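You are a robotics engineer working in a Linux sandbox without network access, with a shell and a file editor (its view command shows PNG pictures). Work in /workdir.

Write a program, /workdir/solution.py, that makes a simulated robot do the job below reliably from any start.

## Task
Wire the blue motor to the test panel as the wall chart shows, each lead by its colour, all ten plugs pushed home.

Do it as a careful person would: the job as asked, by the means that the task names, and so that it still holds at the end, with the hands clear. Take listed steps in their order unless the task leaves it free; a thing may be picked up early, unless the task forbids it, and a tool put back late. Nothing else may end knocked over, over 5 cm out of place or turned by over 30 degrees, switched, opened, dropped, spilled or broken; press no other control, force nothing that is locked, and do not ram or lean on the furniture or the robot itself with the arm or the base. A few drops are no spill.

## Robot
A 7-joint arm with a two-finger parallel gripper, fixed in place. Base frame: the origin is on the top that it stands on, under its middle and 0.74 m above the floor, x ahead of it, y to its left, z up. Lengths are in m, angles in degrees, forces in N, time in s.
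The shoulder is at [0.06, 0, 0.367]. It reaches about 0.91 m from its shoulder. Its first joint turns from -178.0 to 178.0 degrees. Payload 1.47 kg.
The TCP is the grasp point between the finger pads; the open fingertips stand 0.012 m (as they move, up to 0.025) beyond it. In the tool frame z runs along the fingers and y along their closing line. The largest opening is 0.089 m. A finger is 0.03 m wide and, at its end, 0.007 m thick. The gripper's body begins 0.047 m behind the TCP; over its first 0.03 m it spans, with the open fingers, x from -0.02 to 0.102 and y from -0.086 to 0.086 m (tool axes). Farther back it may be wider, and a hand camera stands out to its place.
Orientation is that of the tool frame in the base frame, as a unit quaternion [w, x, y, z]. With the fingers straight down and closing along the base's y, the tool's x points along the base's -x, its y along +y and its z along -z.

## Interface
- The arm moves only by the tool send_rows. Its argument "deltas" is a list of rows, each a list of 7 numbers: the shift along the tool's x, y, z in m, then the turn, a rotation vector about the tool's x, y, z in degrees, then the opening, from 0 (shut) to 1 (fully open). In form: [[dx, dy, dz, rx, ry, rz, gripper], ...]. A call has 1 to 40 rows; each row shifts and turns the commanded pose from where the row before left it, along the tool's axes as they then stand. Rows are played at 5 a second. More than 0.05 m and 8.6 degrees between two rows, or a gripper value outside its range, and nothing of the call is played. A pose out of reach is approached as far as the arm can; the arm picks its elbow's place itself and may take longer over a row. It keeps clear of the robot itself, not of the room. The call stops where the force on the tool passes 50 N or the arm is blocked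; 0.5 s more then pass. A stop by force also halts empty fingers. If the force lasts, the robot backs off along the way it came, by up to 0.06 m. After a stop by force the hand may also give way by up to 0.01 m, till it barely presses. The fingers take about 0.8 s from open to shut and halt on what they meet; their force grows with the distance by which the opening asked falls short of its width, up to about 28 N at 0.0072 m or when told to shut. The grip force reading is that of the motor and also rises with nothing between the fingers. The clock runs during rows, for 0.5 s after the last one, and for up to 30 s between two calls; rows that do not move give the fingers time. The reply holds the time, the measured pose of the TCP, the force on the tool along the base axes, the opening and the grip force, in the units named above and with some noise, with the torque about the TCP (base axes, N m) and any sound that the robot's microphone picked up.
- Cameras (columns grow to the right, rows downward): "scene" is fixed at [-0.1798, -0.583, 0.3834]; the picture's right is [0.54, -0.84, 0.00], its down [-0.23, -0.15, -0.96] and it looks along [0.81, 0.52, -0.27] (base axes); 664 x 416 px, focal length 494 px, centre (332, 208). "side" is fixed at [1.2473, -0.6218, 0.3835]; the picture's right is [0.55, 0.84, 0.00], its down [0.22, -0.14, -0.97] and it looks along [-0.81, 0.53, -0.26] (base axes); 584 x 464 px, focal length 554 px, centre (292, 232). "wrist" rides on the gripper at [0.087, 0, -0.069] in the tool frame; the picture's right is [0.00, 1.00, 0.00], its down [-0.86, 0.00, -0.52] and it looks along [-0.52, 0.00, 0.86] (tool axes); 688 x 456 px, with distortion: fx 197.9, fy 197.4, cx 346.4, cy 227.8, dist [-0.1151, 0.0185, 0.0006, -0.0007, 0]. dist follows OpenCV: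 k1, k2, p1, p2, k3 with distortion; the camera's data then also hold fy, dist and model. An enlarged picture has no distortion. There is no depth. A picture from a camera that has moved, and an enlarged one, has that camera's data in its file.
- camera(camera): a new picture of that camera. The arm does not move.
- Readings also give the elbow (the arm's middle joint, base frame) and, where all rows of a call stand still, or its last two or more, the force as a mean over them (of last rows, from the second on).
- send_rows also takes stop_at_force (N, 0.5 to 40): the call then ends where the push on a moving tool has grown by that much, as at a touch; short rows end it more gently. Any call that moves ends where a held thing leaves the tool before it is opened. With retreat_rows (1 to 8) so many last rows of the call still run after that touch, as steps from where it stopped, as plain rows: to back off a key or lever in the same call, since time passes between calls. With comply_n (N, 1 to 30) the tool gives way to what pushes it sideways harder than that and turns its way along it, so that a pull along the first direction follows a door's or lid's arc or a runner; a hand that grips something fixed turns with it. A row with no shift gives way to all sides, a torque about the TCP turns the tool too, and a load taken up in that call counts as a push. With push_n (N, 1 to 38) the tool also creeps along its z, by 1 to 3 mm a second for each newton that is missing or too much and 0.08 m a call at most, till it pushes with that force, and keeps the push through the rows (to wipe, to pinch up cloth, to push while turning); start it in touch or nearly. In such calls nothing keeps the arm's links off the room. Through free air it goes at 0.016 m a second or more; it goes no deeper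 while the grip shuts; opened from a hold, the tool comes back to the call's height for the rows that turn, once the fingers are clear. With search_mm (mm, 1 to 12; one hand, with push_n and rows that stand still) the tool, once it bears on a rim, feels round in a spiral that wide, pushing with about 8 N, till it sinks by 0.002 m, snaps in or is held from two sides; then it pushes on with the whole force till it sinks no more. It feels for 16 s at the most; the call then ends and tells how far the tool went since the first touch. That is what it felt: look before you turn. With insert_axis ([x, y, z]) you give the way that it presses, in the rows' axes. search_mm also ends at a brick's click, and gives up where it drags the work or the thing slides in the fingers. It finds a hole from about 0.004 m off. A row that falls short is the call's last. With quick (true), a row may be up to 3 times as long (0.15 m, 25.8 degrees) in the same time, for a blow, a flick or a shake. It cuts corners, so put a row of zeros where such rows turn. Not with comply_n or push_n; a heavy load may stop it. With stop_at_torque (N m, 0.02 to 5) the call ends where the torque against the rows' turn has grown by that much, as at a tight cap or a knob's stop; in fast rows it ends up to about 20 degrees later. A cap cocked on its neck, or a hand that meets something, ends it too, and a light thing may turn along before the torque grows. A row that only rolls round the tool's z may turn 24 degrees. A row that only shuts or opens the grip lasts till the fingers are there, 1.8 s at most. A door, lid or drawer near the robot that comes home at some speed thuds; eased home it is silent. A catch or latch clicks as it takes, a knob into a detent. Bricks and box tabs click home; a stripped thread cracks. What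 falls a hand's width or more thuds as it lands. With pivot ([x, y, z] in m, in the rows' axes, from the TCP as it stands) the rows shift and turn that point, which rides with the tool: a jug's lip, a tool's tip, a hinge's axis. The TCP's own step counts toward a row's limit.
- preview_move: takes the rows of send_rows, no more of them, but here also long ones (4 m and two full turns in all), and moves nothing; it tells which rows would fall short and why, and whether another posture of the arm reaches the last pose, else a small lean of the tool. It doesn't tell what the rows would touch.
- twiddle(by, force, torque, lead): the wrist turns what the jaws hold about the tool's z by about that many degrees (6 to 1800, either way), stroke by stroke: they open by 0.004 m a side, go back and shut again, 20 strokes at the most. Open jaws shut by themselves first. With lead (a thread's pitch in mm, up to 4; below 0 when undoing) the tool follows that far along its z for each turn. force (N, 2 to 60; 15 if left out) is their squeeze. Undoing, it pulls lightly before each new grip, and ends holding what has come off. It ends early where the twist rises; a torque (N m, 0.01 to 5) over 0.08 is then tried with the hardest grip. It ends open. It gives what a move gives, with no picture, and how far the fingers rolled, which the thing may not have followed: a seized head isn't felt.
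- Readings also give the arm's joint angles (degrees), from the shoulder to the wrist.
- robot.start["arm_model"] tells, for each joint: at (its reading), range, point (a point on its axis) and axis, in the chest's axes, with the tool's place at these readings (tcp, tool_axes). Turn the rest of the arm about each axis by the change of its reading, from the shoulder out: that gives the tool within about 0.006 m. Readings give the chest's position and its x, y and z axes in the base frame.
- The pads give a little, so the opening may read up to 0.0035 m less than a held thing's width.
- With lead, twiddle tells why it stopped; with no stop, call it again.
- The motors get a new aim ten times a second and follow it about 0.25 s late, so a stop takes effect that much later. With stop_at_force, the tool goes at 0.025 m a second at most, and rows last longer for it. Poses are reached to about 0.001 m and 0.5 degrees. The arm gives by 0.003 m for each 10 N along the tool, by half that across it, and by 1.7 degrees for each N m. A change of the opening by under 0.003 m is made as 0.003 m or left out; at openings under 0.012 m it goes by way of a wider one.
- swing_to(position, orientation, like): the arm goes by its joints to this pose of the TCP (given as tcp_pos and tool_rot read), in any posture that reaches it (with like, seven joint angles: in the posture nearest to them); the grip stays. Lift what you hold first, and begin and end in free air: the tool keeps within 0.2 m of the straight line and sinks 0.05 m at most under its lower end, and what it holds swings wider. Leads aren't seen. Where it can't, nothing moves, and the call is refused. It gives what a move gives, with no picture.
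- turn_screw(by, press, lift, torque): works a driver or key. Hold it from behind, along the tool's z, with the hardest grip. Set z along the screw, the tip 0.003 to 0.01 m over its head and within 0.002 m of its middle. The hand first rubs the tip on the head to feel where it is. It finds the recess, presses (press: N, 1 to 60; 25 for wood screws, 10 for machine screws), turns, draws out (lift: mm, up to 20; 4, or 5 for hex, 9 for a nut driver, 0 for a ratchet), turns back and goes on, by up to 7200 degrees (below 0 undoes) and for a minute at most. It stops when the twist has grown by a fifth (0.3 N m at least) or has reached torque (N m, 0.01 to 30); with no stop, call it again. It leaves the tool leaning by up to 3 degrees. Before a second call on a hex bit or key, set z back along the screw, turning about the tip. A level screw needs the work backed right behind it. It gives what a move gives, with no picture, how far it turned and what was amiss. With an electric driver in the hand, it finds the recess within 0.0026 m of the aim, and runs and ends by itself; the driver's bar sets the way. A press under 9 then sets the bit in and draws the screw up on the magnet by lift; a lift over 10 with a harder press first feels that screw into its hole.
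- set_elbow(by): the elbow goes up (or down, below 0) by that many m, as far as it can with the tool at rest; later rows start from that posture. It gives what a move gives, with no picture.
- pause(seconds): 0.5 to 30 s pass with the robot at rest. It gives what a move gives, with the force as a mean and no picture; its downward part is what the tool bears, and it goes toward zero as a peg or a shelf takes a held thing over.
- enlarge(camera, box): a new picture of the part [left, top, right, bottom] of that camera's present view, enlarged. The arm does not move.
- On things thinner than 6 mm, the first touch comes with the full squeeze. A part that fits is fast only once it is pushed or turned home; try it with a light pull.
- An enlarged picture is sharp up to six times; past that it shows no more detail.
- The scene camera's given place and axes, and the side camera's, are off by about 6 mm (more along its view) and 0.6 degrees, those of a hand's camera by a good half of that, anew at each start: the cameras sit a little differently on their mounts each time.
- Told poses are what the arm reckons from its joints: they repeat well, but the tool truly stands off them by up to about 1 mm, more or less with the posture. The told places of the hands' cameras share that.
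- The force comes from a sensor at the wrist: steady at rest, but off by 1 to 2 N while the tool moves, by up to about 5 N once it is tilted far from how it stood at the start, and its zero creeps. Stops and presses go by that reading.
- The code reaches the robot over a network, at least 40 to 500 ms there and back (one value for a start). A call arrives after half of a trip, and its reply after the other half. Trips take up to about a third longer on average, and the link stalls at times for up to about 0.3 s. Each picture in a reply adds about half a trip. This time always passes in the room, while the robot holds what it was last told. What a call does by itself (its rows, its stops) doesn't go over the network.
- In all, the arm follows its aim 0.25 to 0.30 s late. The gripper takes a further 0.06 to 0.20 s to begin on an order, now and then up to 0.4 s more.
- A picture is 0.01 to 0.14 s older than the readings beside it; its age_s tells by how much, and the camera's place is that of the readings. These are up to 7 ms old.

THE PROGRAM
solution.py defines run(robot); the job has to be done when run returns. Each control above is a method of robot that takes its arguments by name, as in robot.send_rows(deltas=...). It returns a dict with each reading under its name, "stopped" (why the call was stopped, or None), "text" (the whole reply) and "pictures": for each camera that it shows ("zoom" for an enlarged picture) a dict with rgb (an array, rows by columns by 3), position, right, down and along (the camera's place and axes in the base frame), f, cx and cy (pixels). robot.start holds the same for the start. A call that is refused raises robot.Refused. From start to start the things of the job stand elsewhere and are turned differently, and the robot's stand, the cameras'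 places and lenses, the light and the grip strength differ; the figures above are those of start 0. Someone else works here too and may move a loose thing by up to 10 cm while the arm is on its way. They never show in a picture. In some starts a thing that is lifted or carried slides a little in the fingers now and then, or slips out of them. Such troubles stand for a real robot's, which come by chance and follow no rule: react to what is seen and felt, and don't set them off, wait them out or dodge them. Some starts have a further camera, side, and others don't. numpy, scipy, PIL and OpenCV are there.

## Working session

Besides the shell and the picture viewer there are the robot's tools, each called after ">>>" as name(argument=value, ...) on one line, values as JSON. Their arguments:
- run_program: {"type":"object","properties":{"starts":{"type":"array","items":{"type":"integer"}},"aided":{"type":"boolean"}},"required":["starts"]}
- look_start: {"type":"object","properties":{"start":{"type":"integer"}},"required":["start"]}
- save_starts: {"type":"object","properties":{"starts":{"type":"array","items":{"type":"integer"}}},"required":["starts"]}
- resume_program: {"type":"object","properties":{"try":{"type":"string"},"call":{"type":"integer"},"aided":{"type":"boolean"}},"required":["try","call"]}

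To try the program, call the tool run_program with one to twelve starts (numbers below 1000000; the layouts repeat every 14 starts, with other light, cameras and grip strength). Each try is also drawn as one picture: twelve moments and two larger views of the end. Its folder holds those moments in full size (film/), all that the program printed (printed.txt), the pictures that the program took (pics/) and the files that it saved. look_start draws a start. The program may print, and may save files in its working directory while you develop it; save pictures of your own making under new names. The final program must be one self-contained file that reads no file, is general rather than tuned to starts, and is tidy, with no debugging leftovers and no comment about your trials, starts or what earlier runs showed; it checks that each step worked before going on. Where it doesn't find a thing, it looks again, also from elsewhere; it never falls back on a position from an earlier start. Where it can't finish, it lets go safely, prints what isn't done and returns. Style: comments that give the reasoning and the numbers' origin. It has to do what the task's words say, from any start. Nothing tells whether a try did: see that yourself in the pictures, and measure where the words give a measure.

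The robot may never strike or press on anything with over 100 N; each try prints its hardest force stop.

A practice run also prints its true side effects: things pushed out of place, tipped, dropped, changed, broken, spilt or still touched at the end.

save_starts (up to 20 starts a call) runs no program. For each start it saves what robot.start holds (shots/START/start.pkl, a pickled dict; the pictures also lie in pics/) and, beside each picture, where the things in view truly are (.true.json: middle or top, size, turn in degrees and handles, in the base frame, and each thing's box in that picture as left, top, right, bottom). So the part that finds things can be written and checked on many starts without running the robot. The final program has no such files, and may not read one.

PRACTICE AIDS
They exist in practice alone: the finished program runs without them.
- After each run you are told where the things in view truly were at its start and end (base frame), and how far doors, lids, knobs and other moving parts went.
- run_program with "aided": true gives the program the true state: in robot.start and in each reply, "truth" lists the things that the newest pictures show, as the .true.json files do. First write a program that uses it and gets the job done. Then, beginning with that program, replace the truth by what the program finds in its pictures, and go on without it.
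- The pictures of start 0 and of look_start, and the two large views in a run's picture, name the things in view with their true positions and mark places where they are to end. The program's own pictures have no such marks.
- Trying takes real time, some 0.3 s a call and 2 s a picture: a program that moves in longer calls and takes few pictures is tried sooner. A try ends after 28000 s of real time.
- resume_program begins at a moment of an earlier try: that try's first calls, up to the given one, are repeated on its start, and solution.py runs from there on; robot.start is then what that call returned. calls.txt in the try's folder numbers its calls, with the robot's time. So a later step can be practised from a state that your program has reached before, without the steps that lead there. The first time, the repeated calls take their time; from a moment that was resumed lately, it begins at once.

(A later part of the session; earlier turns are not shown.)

View /workdir/v/a.png

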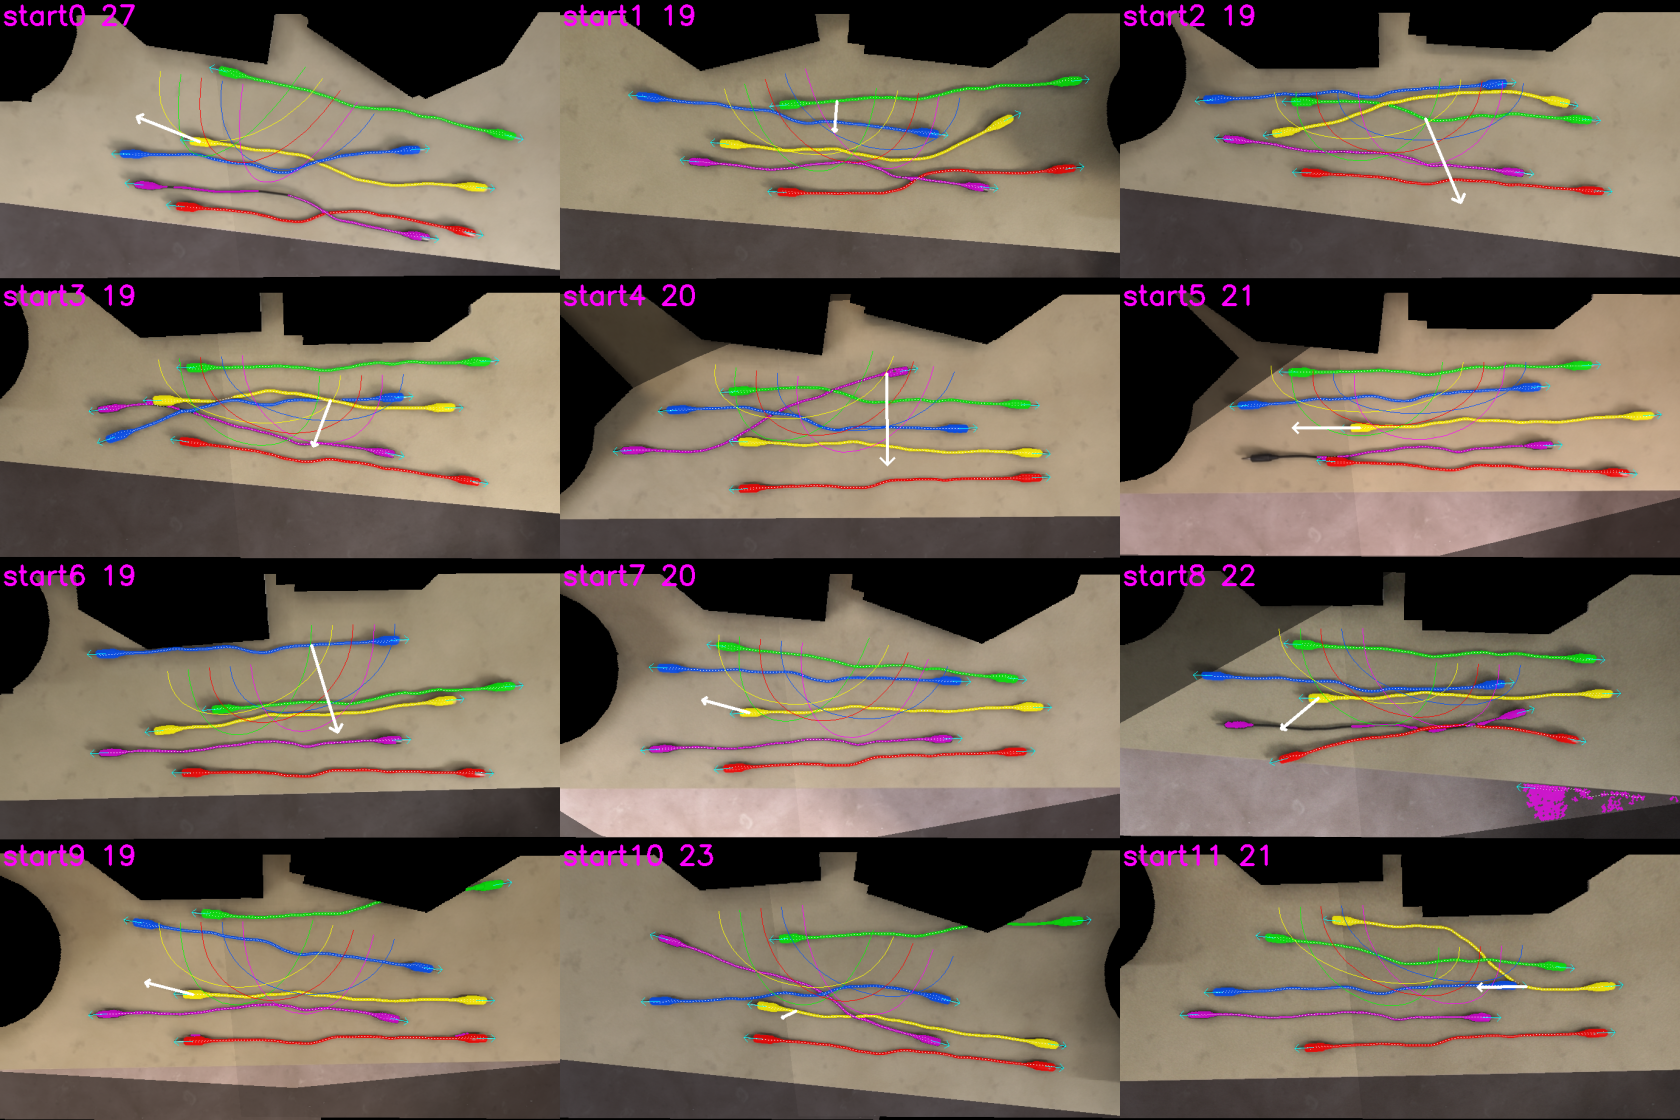

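```bash
cd /workdir && cat src/00_head.py src/10_picture.py src/20_bench.py src/30_arm.py
```

```text
"""Wire the blue motor to the test panel as the wall chart shows.

Plan: find the bench in the first pictures; find both rows of sockets with the hand camera, which
also calibrates that camera; read the chart; then, plug by plug, map the leads from above, take a
plug, carry it to its socket and push it in until it snaps. A plug that lies badly is first pulled
to a better place by its cable. Lengths are in m, angles in radians, forces in N.
"""
import contextlib
import functools
import itertools
from dataclasses import dataclass, field, replace

import cv2
import numpy as np
from scipy import ndimage
from scipy.optimize import least_squares, linear_sum_assignment, minimize
from scipy.sparse.csgraph import connected_components, dijkstra
from scipy.spatial import ConvexHull, cKDTree
from scipy.spatial.transform import Rotation

UP = np.array([0.0, 0.0, 1.0])
DEG = np.pi / 180
COLOURS = ("red", "green", "blue", "yellow", "black")

# Sizes of the parts, measured in enlarged pictures. A plug is a pin, an eight-sided body and a
# tapered boot; its place is its middle, 0.030 m behind the pin's tip.
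PLUG_RADIUS = 0.0065
PLUG_TIP, PLUG_FRONT, PLUG_REAR, PLUG_END = 0.030, 0.012, -0.018, -0.030
CABLE_RADIUS = 0.0022
LEAD_LENGTH = 0.466          # from plug middle to plug middle, laid straight
SOCKET_HEIGHT = 0.062
SOCKET_PITCH = 0.0344
RING_RADIUS = 0.0085         # the dark ring printed round each socket
DEVICE_TOP = 0.14

# The robot's own base plate, which overhangs the bench (ranges of x, y and z), and its round foot.
BASE_PLATE = ((-0.15, 0.140), (-0.130, 0.217), (0.070, 0.102))
FOOT_RADIUS = 0.128
ARM_BASE = ((-0.01, 0.13), (-0.07, 0.07), (0.10, 0.44))
SHOULDER = np.array([0.06, 0.0, 0.367])


class Trouble(Exception):
    """A step did not work; the message says which."""


def wrap(angle):
    return (angle + np.pi) % (2 * np.pi) - np.pi


def heading(yaw):
    return np.array([np.cos(yaw), np.sin(yaw), 0.0])


def yaw_of(vector):
    return float(np.arctan2(vector[1], vector[0]))


def at_height(point, z):
    return np.array([point[0], point[1], z], float)


def unit(vectors):
    return vectors / np.maximum(np.linalg.norm(vectors, axis=-1, keepdims=True), 1e-9)


def turn(rotation_vector):
    return cv2.Rodrigues(np.asarray(rotation_vector, float))[0]


def tool_axes(yaw, lean, bank=0.0):
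    """The tool pointing down with its -x (the side away from the hand camera) towards yaw, and its
    fingertips swung that way by lean. A held plug's pin then points towards yaw, and bank tips the
    hand to the right about that pin."""
    ahead = heading(yaw)
    z = ahead * np.sin(lean) - UP * np.cos(lean)
    x = -ahead * np.cos(lean) - UP * np.sin(lean)
    return turn(ahead * bank) @ np.column_stack([x, np.cross(z, x), z])


# ------------------------------------------------------------------------------------- pictures

class Picture:
    """A picture and its camera. mount corrects the told camera: a shift and a turn in its axes."""

    def __init__(self, data, mount=None):
        self.data = data
        self.rgb = data["rgb"]
        self.height, self.width = self.rgb.shape[:2]
        self.focal = np.array([data["f"], data.get("fy", data["f"])], float)
        self.centre = np.array([data["cx"], data["cy"]], float)
        self.dist = np.array(data["dist"], float) if data.get("dist") is not None else None
        self.position = np.array(data["position"], float)
        self.axes = np.column_stack([data["right"], data["down"], data["along"]]).astype(float)
        if mount is not None:
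            self.position = self.position + self.axes @ mount[:3]
            self.axes = self.axes @ turn(mount[3:])
        self.hidden = np.zeros((self.height, self.width), np.uint8)   # where the hand is in the way

    def project(self, points):
        """Pixels of points; those behind the camera land far outside the picture."""
        local = (np.asarray(points, float) - self.position) @ self.axes
        depth = local[..., 2:]
        xy = np.where(depth > 1e-3, local[..., :2] / np.maximum(depth, 1e-3), 20.0)
        if self.dist is not None:
            k1, k2, p1, p2, k3 = self.dist
            x, y = xy[..., 0], xy[..., 1]
            r2 = x * x + y * y
            k = 1 + r2 * (k1 + r2 * (k2 + r2 * k3))
            xy = np.stack([x * k + 2 * p1 * x * y + p2 * (r2 + 2 * x * x),
                           y * k + p1 * (r2 + 2 * y * y) + 2 * p2 * x * y], -1)
        return xy * self.focal + self.centre

    def rays(self, pixels):
        xy = (np.asarray(pixels, float).reshape(-1, 2) - self.centre) / self.focal
        if self.dist is not None:
            xy = cv2.undistortPointsIter(xy[:, None], np.eye(3), self.dist, None, None,
                                         (cv2.TERM_CRITERIA_COUNT, 30, 0))[:, 0]
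        return np.column_stack([xy, np.ones(len(xy))]) @ self.axes.T

    def on_plane(self, pixels, point, normal):
        """Where the pixels' rays meet a plane; NaN where they run away from it."""
        rays = self.rays(pixels)
        reach = (np.asarray(point) - self.position) @ normal / (rays @ normal + 1e-12)
        return self.position + rays * np.where(reach > 0, reach, np.nan)[:, None]

    def at_level(self, pixels, z):
        return self.on_plane(pixels, z * UP, UP)

    def sample(self, points):
        """The colours seen at a grid of points, and which of them are in view."""
        pixels = np.clip(self.project(points), -1e4, 1e4).astype(np.float32)
        colours = cv2.remap(self.rgb.astype(np.float32), pixels, None, cv2.INTER_LINEAR)
        seen = cv2.remap(1 - self.hidden, pixels, None, cv2.INTER_NEAREST) > 0
        seen &= (pixels[..., 0] > 1) & (pixels[..., 0] < self.width - 2)
        seen &= (pixels[..., 1] > 1) & (pixels[..., 1] < self.height - 2)
        return colours, seen

    def outline(self, corners):
        """The mask of a convex solid given by its corners. What lies behind the camera is cut off."""
        depth = (corners - self.position) @ self.axes[:, 2] - 0.02
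        cuts = [corners[i] + (corners[j] - corners[i]) * depth[i] / (depth[i] - depth[j])
                for i in np.flatnonzero(depth > 0) for j in np.flatnonzero(depth <= 0)]
        mask = np.zeros((self.height, self.width), np.uint8)
        if np.any(depth > 0):
            pixels = self.project(np.array([*corners[depth > 0], *cuts])).astype(np.float32)
            frame = np.array([(0, 0), (self.width, 0), (self.width, self.height), (0, self.height)], np.float32)
            area, part = cv2.intersectConvexConvex(cv2.convexHull(pixels), frame)
            if area > 0:
                cv2.fillConvexPoly(mask, np.round(part).astype(np.int32), 1)
        return mask


def grid(origin, first, second, first_range, second_range, step):
    """Points of a plane: the columns run along first, the rows along second."""
    a = np.arange(first_range[0], first_range[1] + step / 2, step)
    b = np.arange(second_range[0], second_range[1] + step / 2, step)
    return origin + a[None, :, None] * first + b[:, None, None] * second


def box_corners(ranges):
    return np.array(list(itertools.product(*ranges)), float)


def disc(diameter):
    size = int(diameter) // 2 * 2 + 1
    return cv2.getStructuringElement(cv2.MORPH_ELLIPSE, (size, size))


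def largest_part(mask):
    count, labels, stats, _ = cv2.connectedComponentsWithStats(mask.astype(np.uint8))
    return labels == 1 + np.argmax(stats[1:, cv2.CC_STAT_AREA]) if count > 1 else labels > 0


def log_colour(rgb, floor=10):
    """In logarithms a colour cast or a shadow is a constant to subtract; the floor keeps the
    grain of dark pixels from passing for colour."""
    return np.log(np.asarray(rgb, np.float32) + floor)


def warmth(logs):
    """Yellow against blue: the bench top has more of it than anything else of its size."""
    return (logs[..., 0] + logs[..., 1]) / 2 - logs[..., 2]


# ------------------------------------------------------------------------------------ the bench

@dataclass
class Bench:
    """The work's frame: centre lies among the leads; seen by someone who faces the wall, inward
    runs to the wall and along to the right."""
    centre: np.ndarray
    yaw: float

    @property
    def inward(self):
        return heading(self.yaw)

    @property
    def along(self):
        return heading(self.yaw - np.pi / 2)

    def point(self, along, inward, z):
        return at_height(self.centre + along * self.along + inward * self.inward, z)


def find_bench(picture):
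    """A rough Bench from an overview, or None: the leads are thin coloured lines on the warm bench
    top and lie along it, and the big blue motor stands on the wall's side of them."""
    ground = log_colour(cv2.medianBlur(picture.rgb, 21))
    contrast = log_colour(cv2.GaussianBlur(picture.rgb, (0, 0), 0.7)) - ground
    warm = warmth(ground)
    bench_warmth = np.percentile(warm, 96)
    top = largest_part(warm > bench_warmth - 0.12)
    top = cv2.erode(cv2.morphologyEx(top.astype(np.uint8), cv2.MORPH_CLOSE, disc(15)), disc(5)) > 0
    leads = []
    for channel, least in ((0, 0.30), (1, 0.14), (2, 0.25)):
        others = np.delete(contrast, channel, axis=2).max(axis=2)
        rows, columns = np.nonzero(top & (contrast[..., channel] - others > least))
        if len(rows) < 25:
            continue
        points = picture.at_level(np.column_stack([columns, rows]), CABLE_RADIUS)
        points = points[np.linalg.norm(points, axis=1) < 1.05]
        # One point for each 0.01 m, so that the end nearer to the camera weighs no more.
        cells = np.unique(np.round(points / 0.01), axis=0) * 0.01
        if len(cells) >= 15:
            cells = cells[np.linalg.norm(cells - np.median(cells, axis=0), axis=1) < 0.33]
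        if len(cells) >= 15:
            leads.append(cells)
    if len(leads) < 2:
        return None
    centre = np.mean([cells.mean(axis=0) for cells in leads], axis=0)
    spread = sum(np.cov(cells[:, :2].T) for cells in leads)
    sizes, directions = np.linalg.eigh(spread)
    if sizes[1] < 0.08 ** 2 * len(leads) or sizes[0] > 0.25 * sizes[1]:
        return None
    rows, columns = np.nonzero((warm < bench_warmth - 0.62) & (ground[..., 1] > ground[..., 0] + 0.15))
    if len(rows) < 100:
        return None
    motor = picture.at_level(np.column_stack([columns, rows]), 0.09)
    motor = motor[np.linalg.norm(motor - centre, axis=1) < 0.45]
    if len(motor) < 100:
        return None
    inward = np.append(directions[:, 0], 0.0)
    inward *= np.sign((np.median(motor, axis=0) - centre) @ inward)
    return Bench(at_height(centre, 0.0), yaw_of(inward))


# -------------------------------------------------------------------------------------- the arm

FULL_GAP = 0.0889


def tip_reach(gap):
    """How far the fingertips stand beyond the TCP: the linkage swings them out as it shuts."""
    return float(np.interp(gap, [0.0, 0.013, 0.027, 0.05, FULL_GAP], [0.0255, 0.0254, 0.025, 0.0225, 0.012]))


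def hand_boxes(gap):
    """The hand as boxes in tool axes, measured in side views: fingers, linkages, body, the block
    on its back, and the camera with its stalk."""
    half, tip = gap / 2, tip_reach(gap)
    boxes = [((-0.022, 0.034), (-0.050, 0.050), (-0.077, -0.047)),
             ((-0.045, 0.034), (-0.050, 0.050), (-0.200, -0.077)),
             ((-0.063, -0.030), (-0.022, 0.022), (-0.127, -0.085)),
             ((0.066, 0.106), (-0.016, 0.016), (-0.105, -0.062)),
             ((0.034, 0.080), (-0.008, 0.008), (-0.135, -0.090))]
    for side in (-1, 1):
        boxes += [((-0.015, 0.015), (side * half, side * (half + 0.007)), (tip - 0.010, tip)),
                  ((-0.015, 0.015), (side * half, side * (half + 0.013)), (tip - 0.045, tip - 0.008)),
                  ((-0.015, 0.015), (side * half, side * (half + 0.030)), (tip - 0.060, tip - 0.035)),
                  ((-0.015, 0.015), (side * half, side * (half + 0.054)), (-0.085, tip - 0.052))]
    return boxes


@dataclass
class Pose:
    """A pose of the tool as in tool_axes. The yaw is not wrapped: it tells which way round the
    wrist has to turn to get there."""
    position: np.ndarray
    yaw: float
    lean: float
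    bank: float = 0.0

    @property
    def axes(self):
        return tool_axes(self.yaw, self.lean, self.bank)

    @property
    def roll(self):
        """About the last joint's angle, which is 0 with the camera facing away from the robot."""
        return yaw_of(self.position - SHOULDER) - self.yaw + np.pi

    def shifted(self, shift):
        return replace(self, position=self.position + shift)

    def at_height(self, z):
        return replace(self, position=at_height(self.position, z))

    def rolled_near(self, roll=0.0):
        """The same pose, reached with the last joint as near as can be to roll."""
        return replace(self, yaw=self.yaw + self.roll - roll - wrap(self.roll - roll))

    def towards(self, other, part):
        return Pose(*(mine + part * (its - mine) for mine, its in zip(vars(self).values(), vars(other).values())))

    def steps_to(self, other, length, angle):
        """The poses on the straight way to another, at most length and angle apart."""
        swing = np.linalg.norm([other.yaw - self.yaw, other.lean - self.lean, other.bank - self.bank])
        count = int(np.ceil(max(np.linalg.norm(other.position - self.position) / length, swing / angle, 1) - 1e-6))
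        return [self.towards(other, (i + 1) / count) for i in range(count)]


def path_through(poses, length, angle):
    return [pose for before, after in zip(poses, poses[1:]) for pose in before.steps_to(after, length, angle)]


class Kinematics:
    """The arm's joints as robot.start tells them. Left to itself the arm swings its elbow far out,
    into the wall, when a joint runs out of travel; so poses are only used if a posture with the
    elbow near its upright plane has room in every joint."""
    LOWEST = np.radians([-165, -100, -60, 35, -140, -60, -169])
    HIGHEST = np.radians([165, 100, 60, 178, 140, 150, 169])

    def __init__(self, start, position, axes):
        model, chest = start["arm_model"], np.array(start["chest axes"], float)
        self.home = np.radians(model["at"])
        self.points = np.array(model["point"]) @ chest + start["chest position"]
        self.directions = np.array(model["axis"]) @ chest
        self.directions /= np.linalg.norm(self.directions, axis=1, keepdims=True)
        self.tool = position, axes

    def forward(self, joints):
        """The tool's place and axes, and a point and the direction of each joint's axis."""
        rotation, shift, points, directions = np.eye(3), np.zeros(3), [], []
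        for point, direction, angle in zip(self.points, self.directions, joints - self.home):
            points.append(rotation @ point + shift)
            directions.append(rotation @ direction)
            step = turn(direction * angle)
            shift = shift + rotation @ (point - step @ point)
            rotation = rotation @ step
        return rotation @ self.tool[0] + shift, rotation @ self.tool[1], np.array(points), np.array(directions)

    def posture(self, pose):
        """Joint angles for a pose, or None. The third joint is only used to spare the last."""
        for swivel in (0.0, 20 * DEG, 35 * DEG):
            joints = self._solve(pose, swivel * -np.sign(pose.roll))
            if joints is not None and np.all((joints > self.LOWEST) & (joints < self.HIGHEST)):
                return joints
            if joints is None or abs(joints[6]) < self.HIGHEST[6]:
                return None
        return None

    def _solve(self, pose, swivel):
        free, axes = [0, 1, 3, 4, 5, 6], pose.axes
        joints = np.array([yaw_of(pose.position - SHOULDER) - swivel / 2, 0.4, swivel, 2.0, 0.0, 0.7, pose.roll])
        for _ in range(40):
            position, now, points, directions = self.forward(joints)
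            # Turns are weighed as if they moved a point 0.3 m away.
            error = np.r_[pose.position - position, 0.3 * cv2.Rodrigues(axes @ now.T)[0].ravel()]
            if np.linalg.norm(error) < 3e-4:
                return joints
            slope = np.r_[np.cross(directions, position - points).T, 0.3 * directions.T][:, free]
            step = slope.T @ np.linalg.solve(slope @ slope.T + 1e-4 * np.eye(6), error)
            joints[free] += step * min(1.0, 0.4 / np.abs(step).max())
        return None


class Arm:
    """Moves by absolute poses, and looks. Rows count from the commanded pose, so that is kept."""

    def __init__(self, robot):
        self.robot = robot
        self.reply = robot.start
        self.kinematics = Kinematics(robot.start, self.position, self.axes)
        self.pose = Pose(self.position, yaw_of(-self.axes[:, 0]), 0.0).rolled_near(self.joints[6])
        self.commanded = self.position, self.axes
        self.asked_gap = FULL_GAP
        self.mount = np.zeros(6)
        self.lens = dict(robot.start["pictures"]["wrist"])
        camera = Picture(self.lens)
        self.camera_place = (camera.position - self.position) @ self.axes
        self.camera_axes = self.axes.T @ camera.axes

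    @property
    def position(self):
        return np.array(self.reply["tcp_pos"], float)

    @property
    def axes(self):
        w, x, y, z = self.reply["tool_rot"]
        return Rotation.from_quat([x, y, z, w]).as_matrix()

    @property
    def joints(self):
        return np.radians(self.reply["joint angles"])

    @property
    def force(self):
        return np.array(self.reply["force"], float)

    @property
    def gap(self):
        return float(self.reply["finger_gap"])

    def move(self, *poses, step=0.04, guard=None):
        """Goes straight through the poses, step per row at most. With guard, a push of that many N
        stops it. Returns whether it got there."""
        path = path_through([self.pose, *poses], step, 7.5 * DEG)
        for first in range(0, len(path), 40):
            piece, rows = path[first:first + 40], []
            position, axes = self.commanded
            for pose in piece:
                turned = np.degrees(cv2.Rodrigues(axes.T @ pose.axes)[0].ravel())
                rows.append([*map(float, (pose.position - position) @ axes), *map(float, turned),
                             self.asked_gap / FULL_GAP])
                position, axes = pose.position, pose.axes
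            options = {} if guard is None else {"stop_at_force": guard}
            self.reply = self.robot.send_rows(deltas=rows, **options)
            if self.reply["stopped"] or "out of reach" in self.reply["text"]:
                self._start_afresh([self.pose, *piece])
                return False
            self.pose, self.commanded = piece[-1], (position, axes)
        return True

    def _start_afresh(self, path):
        """After a stop the commanded pose is the measured one, or beside it on the path."""
        nearest = min(path_through(path, 0.0005, 0.3 * DEG), key=lambda pose: np.linalg.norm(pose.position - self.position)
                      + 0.1 * np.linalg.norm(pose.axes - self.axes))
        if "on the row's line" in str(self.reply["stopped"]):
            self.pose, self.commanded = nearest, (nearest.position, nearest.axes)
        else:
            self.pose, self.commanded = replace(nearest, position=self.position), (self.position, self.axes)

    def heard(self, sound):
        """Whether the microphone picked up a sound during the last call."""
        return any("heard" in line and sound in line for line in self.reply["text"].splitlines())

    def settle(self, pose, tolerance, step=0.01, guard=None):
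        """Goes to a pose and takes out what friction in the joints leaves over, up to 1 mm."""
        aim = pose
        for _ in range(4):
            if not self.move(aim, step=step, guard=guard):
                return False
            error = pose.position - self.position
            if np.linalg.norm(error) < tolerance:
                break
            aim = aim.shifted(0.7 * error)
        return True

    def swing(self, pose):
        """Goes by the joints, high over the bench, which also brings the elbow back to its place."""
        joints = self.kinematics.posture(pose)
        if joints is None:
            raise Trouble("a pose is out of reach")
        x, y, z, w = Rotation.from_matrix(pose.axes).as_quat()
        try:
            self.reply = self.robot.swing_to(position=pose.position.tolist(), orientation=[w, x, y, z],
                                             like=np.degrees(joints).tolist())
        except self.robot.Refused:
            # Its planner finds no way; at this height the straight one is free.
            if not self.move(pose):
                raise Trouble("the arm was stopped on its way") from None
            return
        if self.reply["stopped"]:
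            self._start_afresh([self.pose, pose])
            raise Trouble("the arm was stopped on its way")
        self.pose, self.commanded = pose, (pose.position, pose.axes)

    def travel(self, pose):
        """Swings to a pose. A wrist that turns much while the arm is bent over throws the hand
        wide, so then the tool first goes there upright and only turns once it is there."""
        if abs(pose.roll - self.pose.roll) > 100 * DEG and np.linalg.norm(pose.position - self.position) > 0.15:
            upright = Pose(pose.position, pose.yaw + pose.roll - np.clip(self.pose.roll, -2.6, 2.6), 0.0)
            if self.kinematics.posture(upright) is not None:
                self.swing(upright)
        self.swing(pose)

    def grip(self, gap):
        self.asked_gap = gap
        self.reply = self.robot.send_rows(deltas=[[0, 0, 0, 0, 0, 0, gap / FULL_GAP]])

    def pose_for_camera(self, place, yaw, lean):
        return Pose(place - tool_axes(yaw, lean) @ self.camera_place, yaw, lean).rolled_near()

    def look(self, points):
        """An enlarged picture from the hand camera that takes in the points."""
        axes = self.axes @ self.camera_axes
        whole = Picture({**self.lens, "position": self.position + self.axes @ self.camera_place,
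                         "right": axes[:, 0], "down": axes[:, 1], "along": axes[:, 2]}, self.mount)
        size = np.array([whole.width, whole.height])
        pixels = np.clip(whole.project(points), 0, size)
        # Past six times an enlargement shows nothing more.
        half = np.maximum(np.ptp(pixels, axis=0), size / 6) / 2
        middle = np.clip((pixels.min(axis=0) + pixels.max(axis=0)) / 2, half, size - half)
        box = [int(value) for value in (*(middle - half), *(middle + half))]
        picture = Picture(self.robot.enlarge(camera="wrist", box=box)["pictures"]["zoom"], self.mount)
        for ranges in hand_boxes(self.gap)[:1] + hand_boxes(self.gap)[5:]:
            picture.hidden |= picture.outline(self.position + box_corners(ranges) @ self.axes.T)
        return picture
```

```bash
cd /workdir && cat src/40_devices.py src/60_leads.py
```

```text
# ---------------------------------------------------------------------- the panel and the motor

@dataclass(eq=False)
class Device:
    """A row of five sockets: centre is the middle one, yaw points into the face."""
    centre: np.ndarray
    yaw: float
    name: str = "device"
    blueness: float = 0.0
    lettering: np.ndarray = None

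    @property
    def inward(self):
        return heading(self.yaw)

    @property
    def along(self):
        return heading(self.yaw - np.pi / 2)

    def socket(self, index):
        return self.centre + (index - 2) * SOCKET_PITCH * self.along

    @property
    def sockets(self):
        return np.array([self.socket(index) for index in range(5)])

    @property
    def label_plate(self):
        return self.from_local(box_corners(((-0.10, 0.10), (0, 0), (0.035, 0.107))))

    @property
    def boxes(self):
        """Its solid as ranges along, inward and up: the motor is a terminal box before a drum."""
        if self.name == "panel":
            return [((-0.102, 0.102), (0.0, 0.150), (0.0, DEVICE_TOP))]
        return [((-0.097, 0.097), (0.0, 0.045), (0.034, 0.107)),
                ((-0.125, 0.125), (0.030, 0.175), (0.0, DEVICE_TOP))]

    def from_local(self, points):
        return at_height(self.centre, 0.0) + np.asarray(points) @ np.array([self.along, self.inward, UP])

    def to_local(self, points):
        return (points - at_height(self.centre, 0.0)) @ np.array([self.along, self.inward, UP]).T


def dark_ellipses(picture):
    """The middles of the dark ellipses on light ground that could be socket rings."""
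    grey = cv2.GaussianBlur(picture.rgb.astype(np.float32).mean(axis=2), (0, 0), 0.8)
    paper = cv2.dilate(grey, np.ones((61, 61), np.uint8))
    contours, family = cv2.findContours((grey < 0.58 * paper).astype(np.uint8), cv2.RETR_CCOMP, cv2.CHAIN_APPROX_NONE)
    found = []
    for contour, (_, _, _, parent) in zip(contours, family[0] if contours else []):
        if parent >= 0 or len(contour) < 24:
            continue
        middle, axes, angle = cv2.fitEllipse(contour)
        place = picture.at_level(middle, SOCKET_HEIGHT)[0]
        if not np.all(np.isfinite(place)) or min(axes) < 5:
            continue
        expected = 2 * RING_RADIUS * picture.focal[0] / ((place - picture.position) @ picture.axes[:, 2])
        offsets = (contour[:, 0] - middle) @ turn(UP * angle * DEG)[:2, :2]
        misfit = (np.linalg.norm(2 * offsets / axes, axis=1) - 1) * min(axes) / 2
        if 0.65 < max(axes) / expected < 1.7 and np.std(misfit) < 0.3 + 0.006 * min(axes):
            found.append(middle)
    return np.array(found).reshape(-1, 2)


def find_devices(picture):
    """Every row of five rings that lie a socket pitch apart at the sockets' height."""
    places = picture.at_level(dark_ellipses(picture), SOCKET_HEIGHT) if picture.rgb.size else []
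    devices = []
    for first, last in itertools.combinations(places, 2):
        if abs(np.linalg.norm(last - first) / (4 * SOCKET_PITCH) - 1) > 0.10:
            continue
        row = np.linspace(first, last, 5)
        if np.linalg.norm(row[:, None] - places, axis=2).min(axis=1).max() < 0.004:
            inward = np.cross(UP, last - first)
            devices.append(Device(row[2], yaw_of(inward * np.sign(inward @ (row[2] - picture.position)))))
    return devices


def find_ring(picture, socket, device, reach=0.007):
    """The middle of the ring near socket, on the device's face, or None. The ring's outer edge is
    sought along rays, so that a part of it is enough when a plug or a finger hides the rest."""
    step = 0.0002
    angles = np.arange(72) * 5 * DEG
    spokes = np.cos(angles)[:, None] * device.along + np.sin(angles)[:, None] * UP
    # First the best place for the whole edge, then a circle through the edge itself.
    span = (-RING_RADIUS - reach - 0.003, RING_RADIUS + reach + 0.003)
    points = grid(socket, device.along, UP, span, span, step)
    colours, _ = picture.sample(points)
    grey = colours.mean(axis=2)
    paper = np.percentile(grey, 90)
    half = int((RING_RADIUS + 0.0025) / step)
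    radius = np.hypot(*np.mgrid[-half:half + 1, -half:half + 1]) * step - RING_RADIUS
    rim = np.where(np.abs(radius) < 0.002, np.sign(radius), 0).astype(np.float32)
    rim[rim > 0] /= (rim > 0).sum()
    rim[rim < 0] /= (rim < 0).sum()
    score = cv2.matchTemplate(np.minimum(grey / paper, 0.8).astype(np.float32), rim, cv2.TM_CCORR)
    row, column = np.unravel_index(np.argmax(score), score.shape)
    middle = points[row + half, column + half]
    radii = RING_RADIUS + np.arange(-0.002, 0.00201, 0.0001)
    colours, _ = picture.sample(middle + radii[None, :, None] * spokes[:, None])
    grey = colours.mean(axis=2)
    inner, outer = grey[:, :8].mean(axis=1), grey[:, -8:].mean(axis=1)
    clear = (inner < 0.5 * outer) & (outer > 0.45 * paper) & (np.ptp(grey[:, :8], axis=1) < 0.15 * outer)
    clear &= np.ptp(grey[:, -8:], axis=1) < 0.2 * outer
    if clear.sum() < 14:
        return None
    light = np.clip((grey - inner[:, None]) / np.maximum(outer - inner, 1)[:, None], 0, 1)
    edge = radii[-1] + 0.00005 - 0.0001 * light.sum(axis=1) - RING_RADIUS
    flat = np.column_stack([np.cos(angles), np.sin(angles)])[clear]
    # The last unknown is the blur's share of the radius, held small where only an arc is seen.
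    fit = least_squares(lambda x: np.r_[flat @ x[:2] + x[2] - edge[clear], 2 * x[2]], np.zeros(3),
                        loss="soft_l1", f_scale=0.00015, x_scale=0.001)
    if np.median(np.abs(fit.fun)) > 0.0003:
        return None
    return middle + fit.x[0] * device.along + fit.x[1] * UP


def ring_pixels(picture, device):
    """The pixels of all five rings of a device, or None."""
    rings = [find_ring(picture, socket, device) for socket in device.sockets]
    return None if any(ring is None for ring in rings) else picture.project(rings)


def calibrate(devices, sightings):
    """Fits the devices' places and the hand camera's mount to (picture, device, pixels) sightings
    from several sides. Moves the devices there; returns the mount and the mean misfit."""
    def fitted(x):
        return [Device(np.array([*x[7 + 3 * i:9 + 3 * i], x[6]]), x[9 + 3 * i]) for i in range(len(devices))]

    def misfits(x):
        models, errors = fitted(x), []
        for picture, device, pixels in sightings:
            camera, model = Picture(picture.data, x[:6]), models[devices.index(device)]
            depth = (model.centre - camera.position) @ camera.axes[:, 2]
            errors.append((camera.project(model.sockets) - pixels).ravel() * depth / camera.focal[0])
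        return np.concatenate(errors)

    def weighed(x):
        # The mount is off by about 4 mm and 0.4 degrees, the arm's reckoning by up to 1 mm.
        return np.r_[misfits(x) / 0.0007, x[:3] / 0.004, x[3:6] / (0.4 * DEG), (x[6] - SOCKET_HEIGHT) / 0.0004]

    start = np.r_[np.zeros(6), SOCKET_HEIGHT, np.ravel([[*d.centre[:2], d.yaw] for d in devices])]
    x = least_squares(weighed, start, x_scale=0.001).x
    for device, model in zip(devices, fitted(x)):
        device.centre, device.yaw = model.centre, model.yaw
    return x[:6], float(np.sqrt(np.mean(misfits(x) ** 2)))


def blueness(picture, device):
    """How blue the top of the thing behind a row of sockets is."""
    colours, _ = picture.sample(grid(device.from_local([0, 0.09, 0.125]), device.along, device.inward,
                                     (-0.05, 0.05), (-0.02, 0.02), 0.004))
    return -float(np.median(warmth(log_colour(colours))))


def lettering(picture, device, beside=0.0, over=0.0):
    """The strip of letters over a device's sockets in grey, widened by the margins, and which of it
    is in view. Plugs do not hide it from above, so the device is known again by it."""
    points = grid(device.centre, device.along, UP, (-0.085 - beside, 0.085 + beside), (0.012 - over, 0.038 + over), 0.001)
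    colours, seen = picture.sample(points)
    return cv2.GaussianBlur(colours.mean(axis=2), (0, 0), 1.0), seen


def lettering_likeness(picture, device):
    """1 if the letters are where they should be, about 0.5 if they are 0.003 m off; None if too
    few of them are in view."""
    grey, seen = lettering(picture, device)
    if seen.mean() < 0.3:
        return None
    return float(unit(grey[seen] - grey[seen].mean()) @ unit(device.lettering[seen] - device.lettering[seen].mean()))


def find_again(picture, device):
    """A device that may have been shifted by 0.1 m and turned by 40 degrees, or None."""
    def moved(along, inward, turned):
        return replace(device, centre=device.centre + along * device.along + inward * device.inward, yaw=device.yaw + turned)

    guesses = []
    for inward, turned in itertools.product(np.arange(-0.13, 0.131, 0.008), np.arange(-40, 41, 4) * DEG):
        guess = moved(0.0, inward, turned)
        scores = cv2.matchTemplate(lettering(picture, guess, 0.11, 0.005)[0], device.lettering, cv2.TM_CCOEFF_NORMED)
        aside = np.unravel_index(np.argmax(scores), scores.shape)[1] * 0.001 - 0.11
        guesses.append((scores.max(), aside * np.cos(turned), inward + aside * np.sin(turned), turned))
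    start = np.array(max(guesses)[1:])
    fit = minimize(lambda x: -(lettering_likeness(picture, moved(*x)) or 0.0), start, method="Nelder-Mead",
                   options={"initial_simplex": start + np.r_[np.zeros((1, 3)), np.diag([0.002, 0.004, 2 * DEG])]})
    return moved(*fit.x) if -fit.fun > 0.8 else None


# ------------------------------------------------------------------------------------ the leads

@dataclass
class Plug:
    """A plug that lies on the bench; yaw is where its pin points."""
    colour: str
    centre: np.ndarray
    yaw: float
    likeness: float = 1.0

    def point(self, ahead):
        return self.centre + ahead * heading(self.yaw)


def plug_silhouette(ahead, aside, slant):
    """Which points of the level through a plug's axis its coloured part covers, for a camera whose
    rays go slant (ahead, aside) for each unit that they fall."""
    covered = np.zeros(np.broadcast(ahead, aside).shape, bool)
    for rise in np.linspace(-0.95, 0.95, 11) * PLUG_RADIUS:
        radius = np.interp(ahead - rise * slant[0], [PLUG_END, PLUG_REAR, PLUG_REAR + 1e-4, PLUG_FRONT],
                           [0.0030, 0.0052, PLUG_RADIUS, PLUG_RADIUS], left=0, right=0)
        covered |= np.hypot(aside - rise * slant[1], rise) < radius
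    return covered


def lead_colours(contrast, step):
    """How much each pixel is red, green, blue, yellow, dark grey and part of a thin black line: 0
    on the bench, 1 where it is half lead, as measured on the leads. contrast is the pixel's log
    colour less the bench's. A shadow gets warmer as it deepens, which tells it from a black plug,
    gleams and all; the black cable's tint is smeared by the camera, but no shadow is as dark and thin."""
    red, green, blue = np.moveaxis(contrast, -1, 0)
    dark = -contrast.max(axis=-1)
    line = cv2.morphologyEx(dark, cv2.MORPH_TOPHAT, disc(0.010 / step))
    return np.stack([(red - np.maximum(green, blue)) / 0.42,
                     np.minimum((green - red) / 0.25, (green - blue) / 0.10),
                     np.minimum((blue - green) / 0.33, (blue - red) / 0.50),
                     np.minimum(green - blue, red - blue) / 0.42,
                     np.minimum((blue - red + 0.13 * dark) / 0.18, 0.8 + dark / 0.6),
                     np.minimum(dark / 0.7, line / 0.45)])


class LeadMap:
    """A part of the bench as seen from above, on the level of origin. Its columns run
    towards yaw and its rows to the left of that. solids are the corners of what hides the bench."""

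    def __init__(self, pictures, solids, origin, yaw, ranges, step):
        self.step, self.camera = step, pictures[0].position
        self.directions = np.array([heading(yaw), heading(yaw + np.pi / 2)])
        self.points = grid(origin, *self.directions, *ranges, step)
        self.seen = np.zeros(self.points.shape[:2], bool)
        self.top = np.zeros_like(self.seen)
        scores = np.zeros((6, *self.seen.shape), np.float32)
        for picture in pictures:
            for corners in solids:
                picture.hidden |= picture.outline(corners)
            colours, seen = picture.sample(self.points)
            if seen.sum() * step ** 2 < 0.002:
                continue
            ground, top = self._ground(colours, seen)
            contrast = log_colour(cv2.GaussianBlur(colours, (0, 0), 0.0005 / step), 1) - ground
            scores[:, seen] = lead_colours(contrast, step)[:, seen]
            self.seen |= seen
            self.top |= top
        # The bench top is convex, so what it encloses belongs to it, seen or not.
        top = np.zeros(self.seen.shape, np.uint8)
        if self.top.any():
            cv2.fillConvexPoly(top, cv2.convexHull(cv2.findNonZero(self.top.astype(np.uint8))), 1)
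        self.top = top > 0
        self.inside = ndimage.distance_transform_edt(np.pad(top, 1))[1:-1, 1:-1] * step
        near_top = ndimage.distance_transform_edt(~self.top) * step < 0.025
        self.bare = self.seen & (scores[:4].max(axis=0) < 0.5) & (scores[4:].max(axis=0) < 0.7)
        best = scores[:4].argmax(axis=0)
        self.masks = {colour: self._tidy((scores[i] > 1) & (best == i) & near_top) for i, colour in enumerate(COLOURS[:4])}
        coloured = np.any(list(self.masks.values()), axis=0)
        # The blurred rim of a blue or green lead has the tint of a black one.
        rims = cv2.dilate(coloured.astype(np.uint8), disc(0.004 / step)) > 0
        black = ((scores[4] > 1) & ~rims) | ((scores[5] > 1) & ~coloured)
        self.masks["black"] = self._tidy(black & (self.inside > 0.002))
        self.occupied = coloured | self.masks["black"]

    def _ground(self, colours, seen):
        """The bench's own log colour at each pixel, shadows included, and where the bench is."""
        shrink = 0.002 / self.step
        small = cv2.resize(colours, None, fx=1 / shrink, fy=1 / shrink, interpolation=cv2.INTER_NEAREST)
        known = cv2.resize(seen.astype(np.uint8), small.shape[1::-1], interpolation=cv2.INTER_NEAREST) > 0
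        logs = log_colour(small, 1)
        tint = logs - logs.mean(axis=2, keepdims=True)
        lighter = known & (logs.mean(axis=2) >= np.percentile(logs.mean(axis=2)[known], 40))
        bare = known & (np.linalg.norm(tint - np.median(tint[lighter], axis=0), axis=2) < 0.075)
        # Leads are left out, and so are the lines of shadow beside them.
        light = np.where(bare, logs.mean(axis=2), 0).astype(np.float32)
        bare &= light > cv2.dilate(light, disc(9)) - 0.22
        weight = cv2.GaussianBlur(bare.astype(np.float32), (0, 0), 5)
        ground = cv2.GaussianBlur(logs * bare[..., None], (0, 0), 5) + 1e-3 * np.median(logs[lighter], axis=0)
        ground /= weight[..., None] + 1e-3
        wide = cv2.morphologyEx(bare.astype(np.uint8), cv2.MORPH_OPEN, disc(5))
        top = largest_part(cv2.dilate(wide, disc(15))) & (wide > 0)
        size = colours.shape[1::-1]
        return cv2.resize(ground, size), cv2.resize(top.astype(np.uint8), size, interpolation=cv2.INTER_NEAREST) > 0

    def _tidy(self, mask):
        """Fills in gleams, and drops what is thinner than a cable, shorter than 0.01 m or far
        thicker than two plugs."""
        mask = cv2.morphologyEx(mask.astype(np.uint8), cv2.MORPH_CLOSE, disc(0.003 / self.step))
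        mask = cv2.morphologyEx(mask, cv2.MORPH_OPEN, disc(0.002 / self.step))
        core = ndimage.distance_transform_edt(mask) * self.step > 0.017
        if core.any():
            mask[ndimage.distance_transform_edt(~core) * self.step < 0.028] = 0
        _, parts, stats, _ = cv2.connectedComponentsWithStats(mask)
        return (mask > 0) & (stats[:, cv2.CC_STAT_AREA] * self.step ** 2 > 0.01 * 2 * CABLE_RADIUS)[parts]

    def read(self, layer, points):
        """A layer's values at a grid of points; 0 beyond the map."""
        pixels = ((points - self.points[0, 0]) @ self.directions.T / self.step).astype(np.float32)
        pixels = pixels.reshape(-1, pixels.shape[-2] if pixels.ndim > 1 else 1, 2)
        return cv2.remap(np.asarray(layer, np.float32), pixels, None, cv2.INTER_LINEAR).reshape(points.shape[:-1])

    def plugs(self, colour):
        """The plugs of a colour, likeliest first: thick places that have a plug's outline."""
        mask = self.masks[colour]
        thick = cv2.morphologyEx(mask.astype(np.uint8), cv2.MORPH_OPEN, disc(0.008 / self.step))
        count, parts = cv2.connectedComponents(thick)
        evidence = self._evidence(colour)
        fits = [self._fit(colour, evidence, self.points[parts == i].mean(axis=0)) for i in range(1, count)]
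        found = []
        for plug in sorted(fits, key=lambda plug: -plug.likeness):
            if plug.likeness > 0.5 and all(np.linalg.norm(plug.centre - other.centre) > 0.012 for other in found):
                found.append(plug)
        return found

    def proudness(self, colour, socket, yaw):
        """How far the plug in a socket stands off the face, or None if none is in it."""
        evidence = self._evidence(colour)
        fits = [self._match(Plug(colour, socket - (PLUG_FRONT + gap) * heading(yaw), yaw), yaw, evidence, self.step, 0.003)
                for gap in (0.0, 0.006, 0.012)]
        plug = max(fits, key=lambda fit: fit.likeness)
        return float((socket - plug.point(PLUG_FRONT)) @ heading(yaw)) if plug.likeness > 0.45 else None

    def _evidence(self, colour):
        """What speaks for a plug's inside and against its outside. A gleam, another lead or a
        hidden place may be part of the plug, so it counts neither way."""
        mask = self.masks[colour]
        return [cv2.GaussianBlur(layer.astype(np.float32), (0, 0), 0.8)
                for layer in (np.where(mask, 1, np.where(self.bare, -1, 0)), mask)]

    def _fit(self, colour, evidence, centre):
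        plug = Plug(colour, centre, 0.0)
        for yaws, step, reach in ((np.arange(-180, 180, 10), 0.001, 0.016), (np.arange(-8, 9), self.step, 0.003)):
            fits = [self._match(plug, plug.yaw + yaw * DEG, evidence, step, reach) for yaw in yaws]
            plug = max(fits, key=lambda fit: fit.likeness)
        return plug

    def _match(self, plug, yaw, evidence, step, reach):
        """The best place for a plug that points towards yaw. Its likeness is 1 if its colour fills
        its outline and runs on behind it, but is not found beside it or ahead of it."""
        frame = np.array([heading(yaw), heading(yaw + np.pi / 2)])
        ray = plug.centre - self.camera
        ahead, aside = np.arange(-0.044, 0.044, step), np.arange(-0.013, 0.0131, step)
        covered = plug_silhouette(ahead[None], aside[:, None], frame @ ray / -ray[2])
        band = (cv2.dilate(covered.astype(np.uint8), disc(0.008 / step)) > 0) & ~covered & (ahead > PLUG_END + 0.004)
        behind, before = (ends & ~covered & (np.abs(aside[:, None]) < 0.002) for ends in (ahead < 0, ahead > 0))
        templates = (0.9 * covered / covered.sum(),
                     0.1 * behind / behind.sum() - 0.2 * before / before.sum() - 0.6 * band / band.sum())
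        shifts = np.arange(-round(reach / step), round(reach / step) + 1) * step
        patch = grid(plug.centre, *frame, (ahead[0] + shifts[0], ahead[-1] + shifts[-1]),
                     (aside[0] + shifts[0], aside[-1] + shifts[-1]), step)
        scores = sum(cv2.matchTemplate(self.read(layer, patch), template.astype(np.float32), cv2.TM_CCORR)
                     for layer, template in zip(evidence, templates))
        row, column = np.unravel_index(np.argmax(scores), scores.shape)
        return Plug(plug.colour, plug.centre + np.array([shifts[column], shifts[row]]) @ frame, wrap(yaw),
                    float(scores[row, column]))

    def width_free(self, colour, point, yaw, span, own):
        """How far it is to the nearest lead on either side of a line through point, over a span of
        the line. Up to own from the line, the colour's own lead is what is to be gripped."""
        aside = np.arange(-0.030, 0.0301, 0.0005)
        points = grid(point, heading(yaw), heading(yaw + np.pi / 2), span, (aside[0], aside[-1]), 0.0005)
        mine = self.read(self.masks[colour], points) > 0.5
        taken = (self.read(self.occupied, points) > 0.5) & ~(mine & (np.abs(aside) < own)[:, None])
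        # A lead that is in the way shows over 0.004 m at least; less is a speck or a shadow.
        return float(np.abs(aside[taken.sum(axis=1) >= 8]).min(initial=0.030))

    def cable(self, colour, start):
        """The lead's middle line, a point every 0.005 m, from its point nearest to start to its
        farthest. It jumps the gaps where other leads cross it. None if hardly any of it is seen."""
        pixels = self.points[self.masks[colour]]
        if len(pixels) * self.step ** 2 < 0.03 * 2 * CABLE_RADIUS:
            return None
        nodes = np.unique(np.round(pixels / 0.003), axis=0) * 0.003
        gaps = cKDTree(nodes).sparse_distance_matrix(cKDTree(nodes), 0.04).tocsr()
        _, groups = connected_components(gaps)
        main = np.flatnonzero(groups == np.bincount(groups).argmax())
        first = main[np.argmin(np.linalg.norm(nodes[main] - start, axis=1))]
        # A jump costs more than its length, so that the line keeps to the cable where it can.
        gaps.data *= 1 + np.clip(gaps.data / 0.005 - 1, 0, 3)
        costs, previous = dijkstra(gaps, indices=first, return_predecessors=True)
        chain = [main[np.argmax(costs[main])]]
        while chain[-1] != first:
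            chain.append(previous[chain[-1]])
        line = resampled(nodes[chain[::-1]], 0.005)
        if len(line) < 6:
            return None
        near = cKDTree(pixels).query_ball_point(line, 0.006)
        line = np.array([pixels[found].mean(axis=0) if found else point for point, found in zip(line, near)])
        return resampled(ndimage.gaussian_filter1d(line, 1.0, axis=0, mode="nearest"), 0.005)


def resampled(line, step):
    lengths = np.r_[0, np.cumsum(np.linalg.norm(np.diff(line, axis=0), axis=1))]
    return np.column_stack([np.interp(np.arange(0, lengths[-1] + 1e-9, step), lengths, column) for column in line.T])
```

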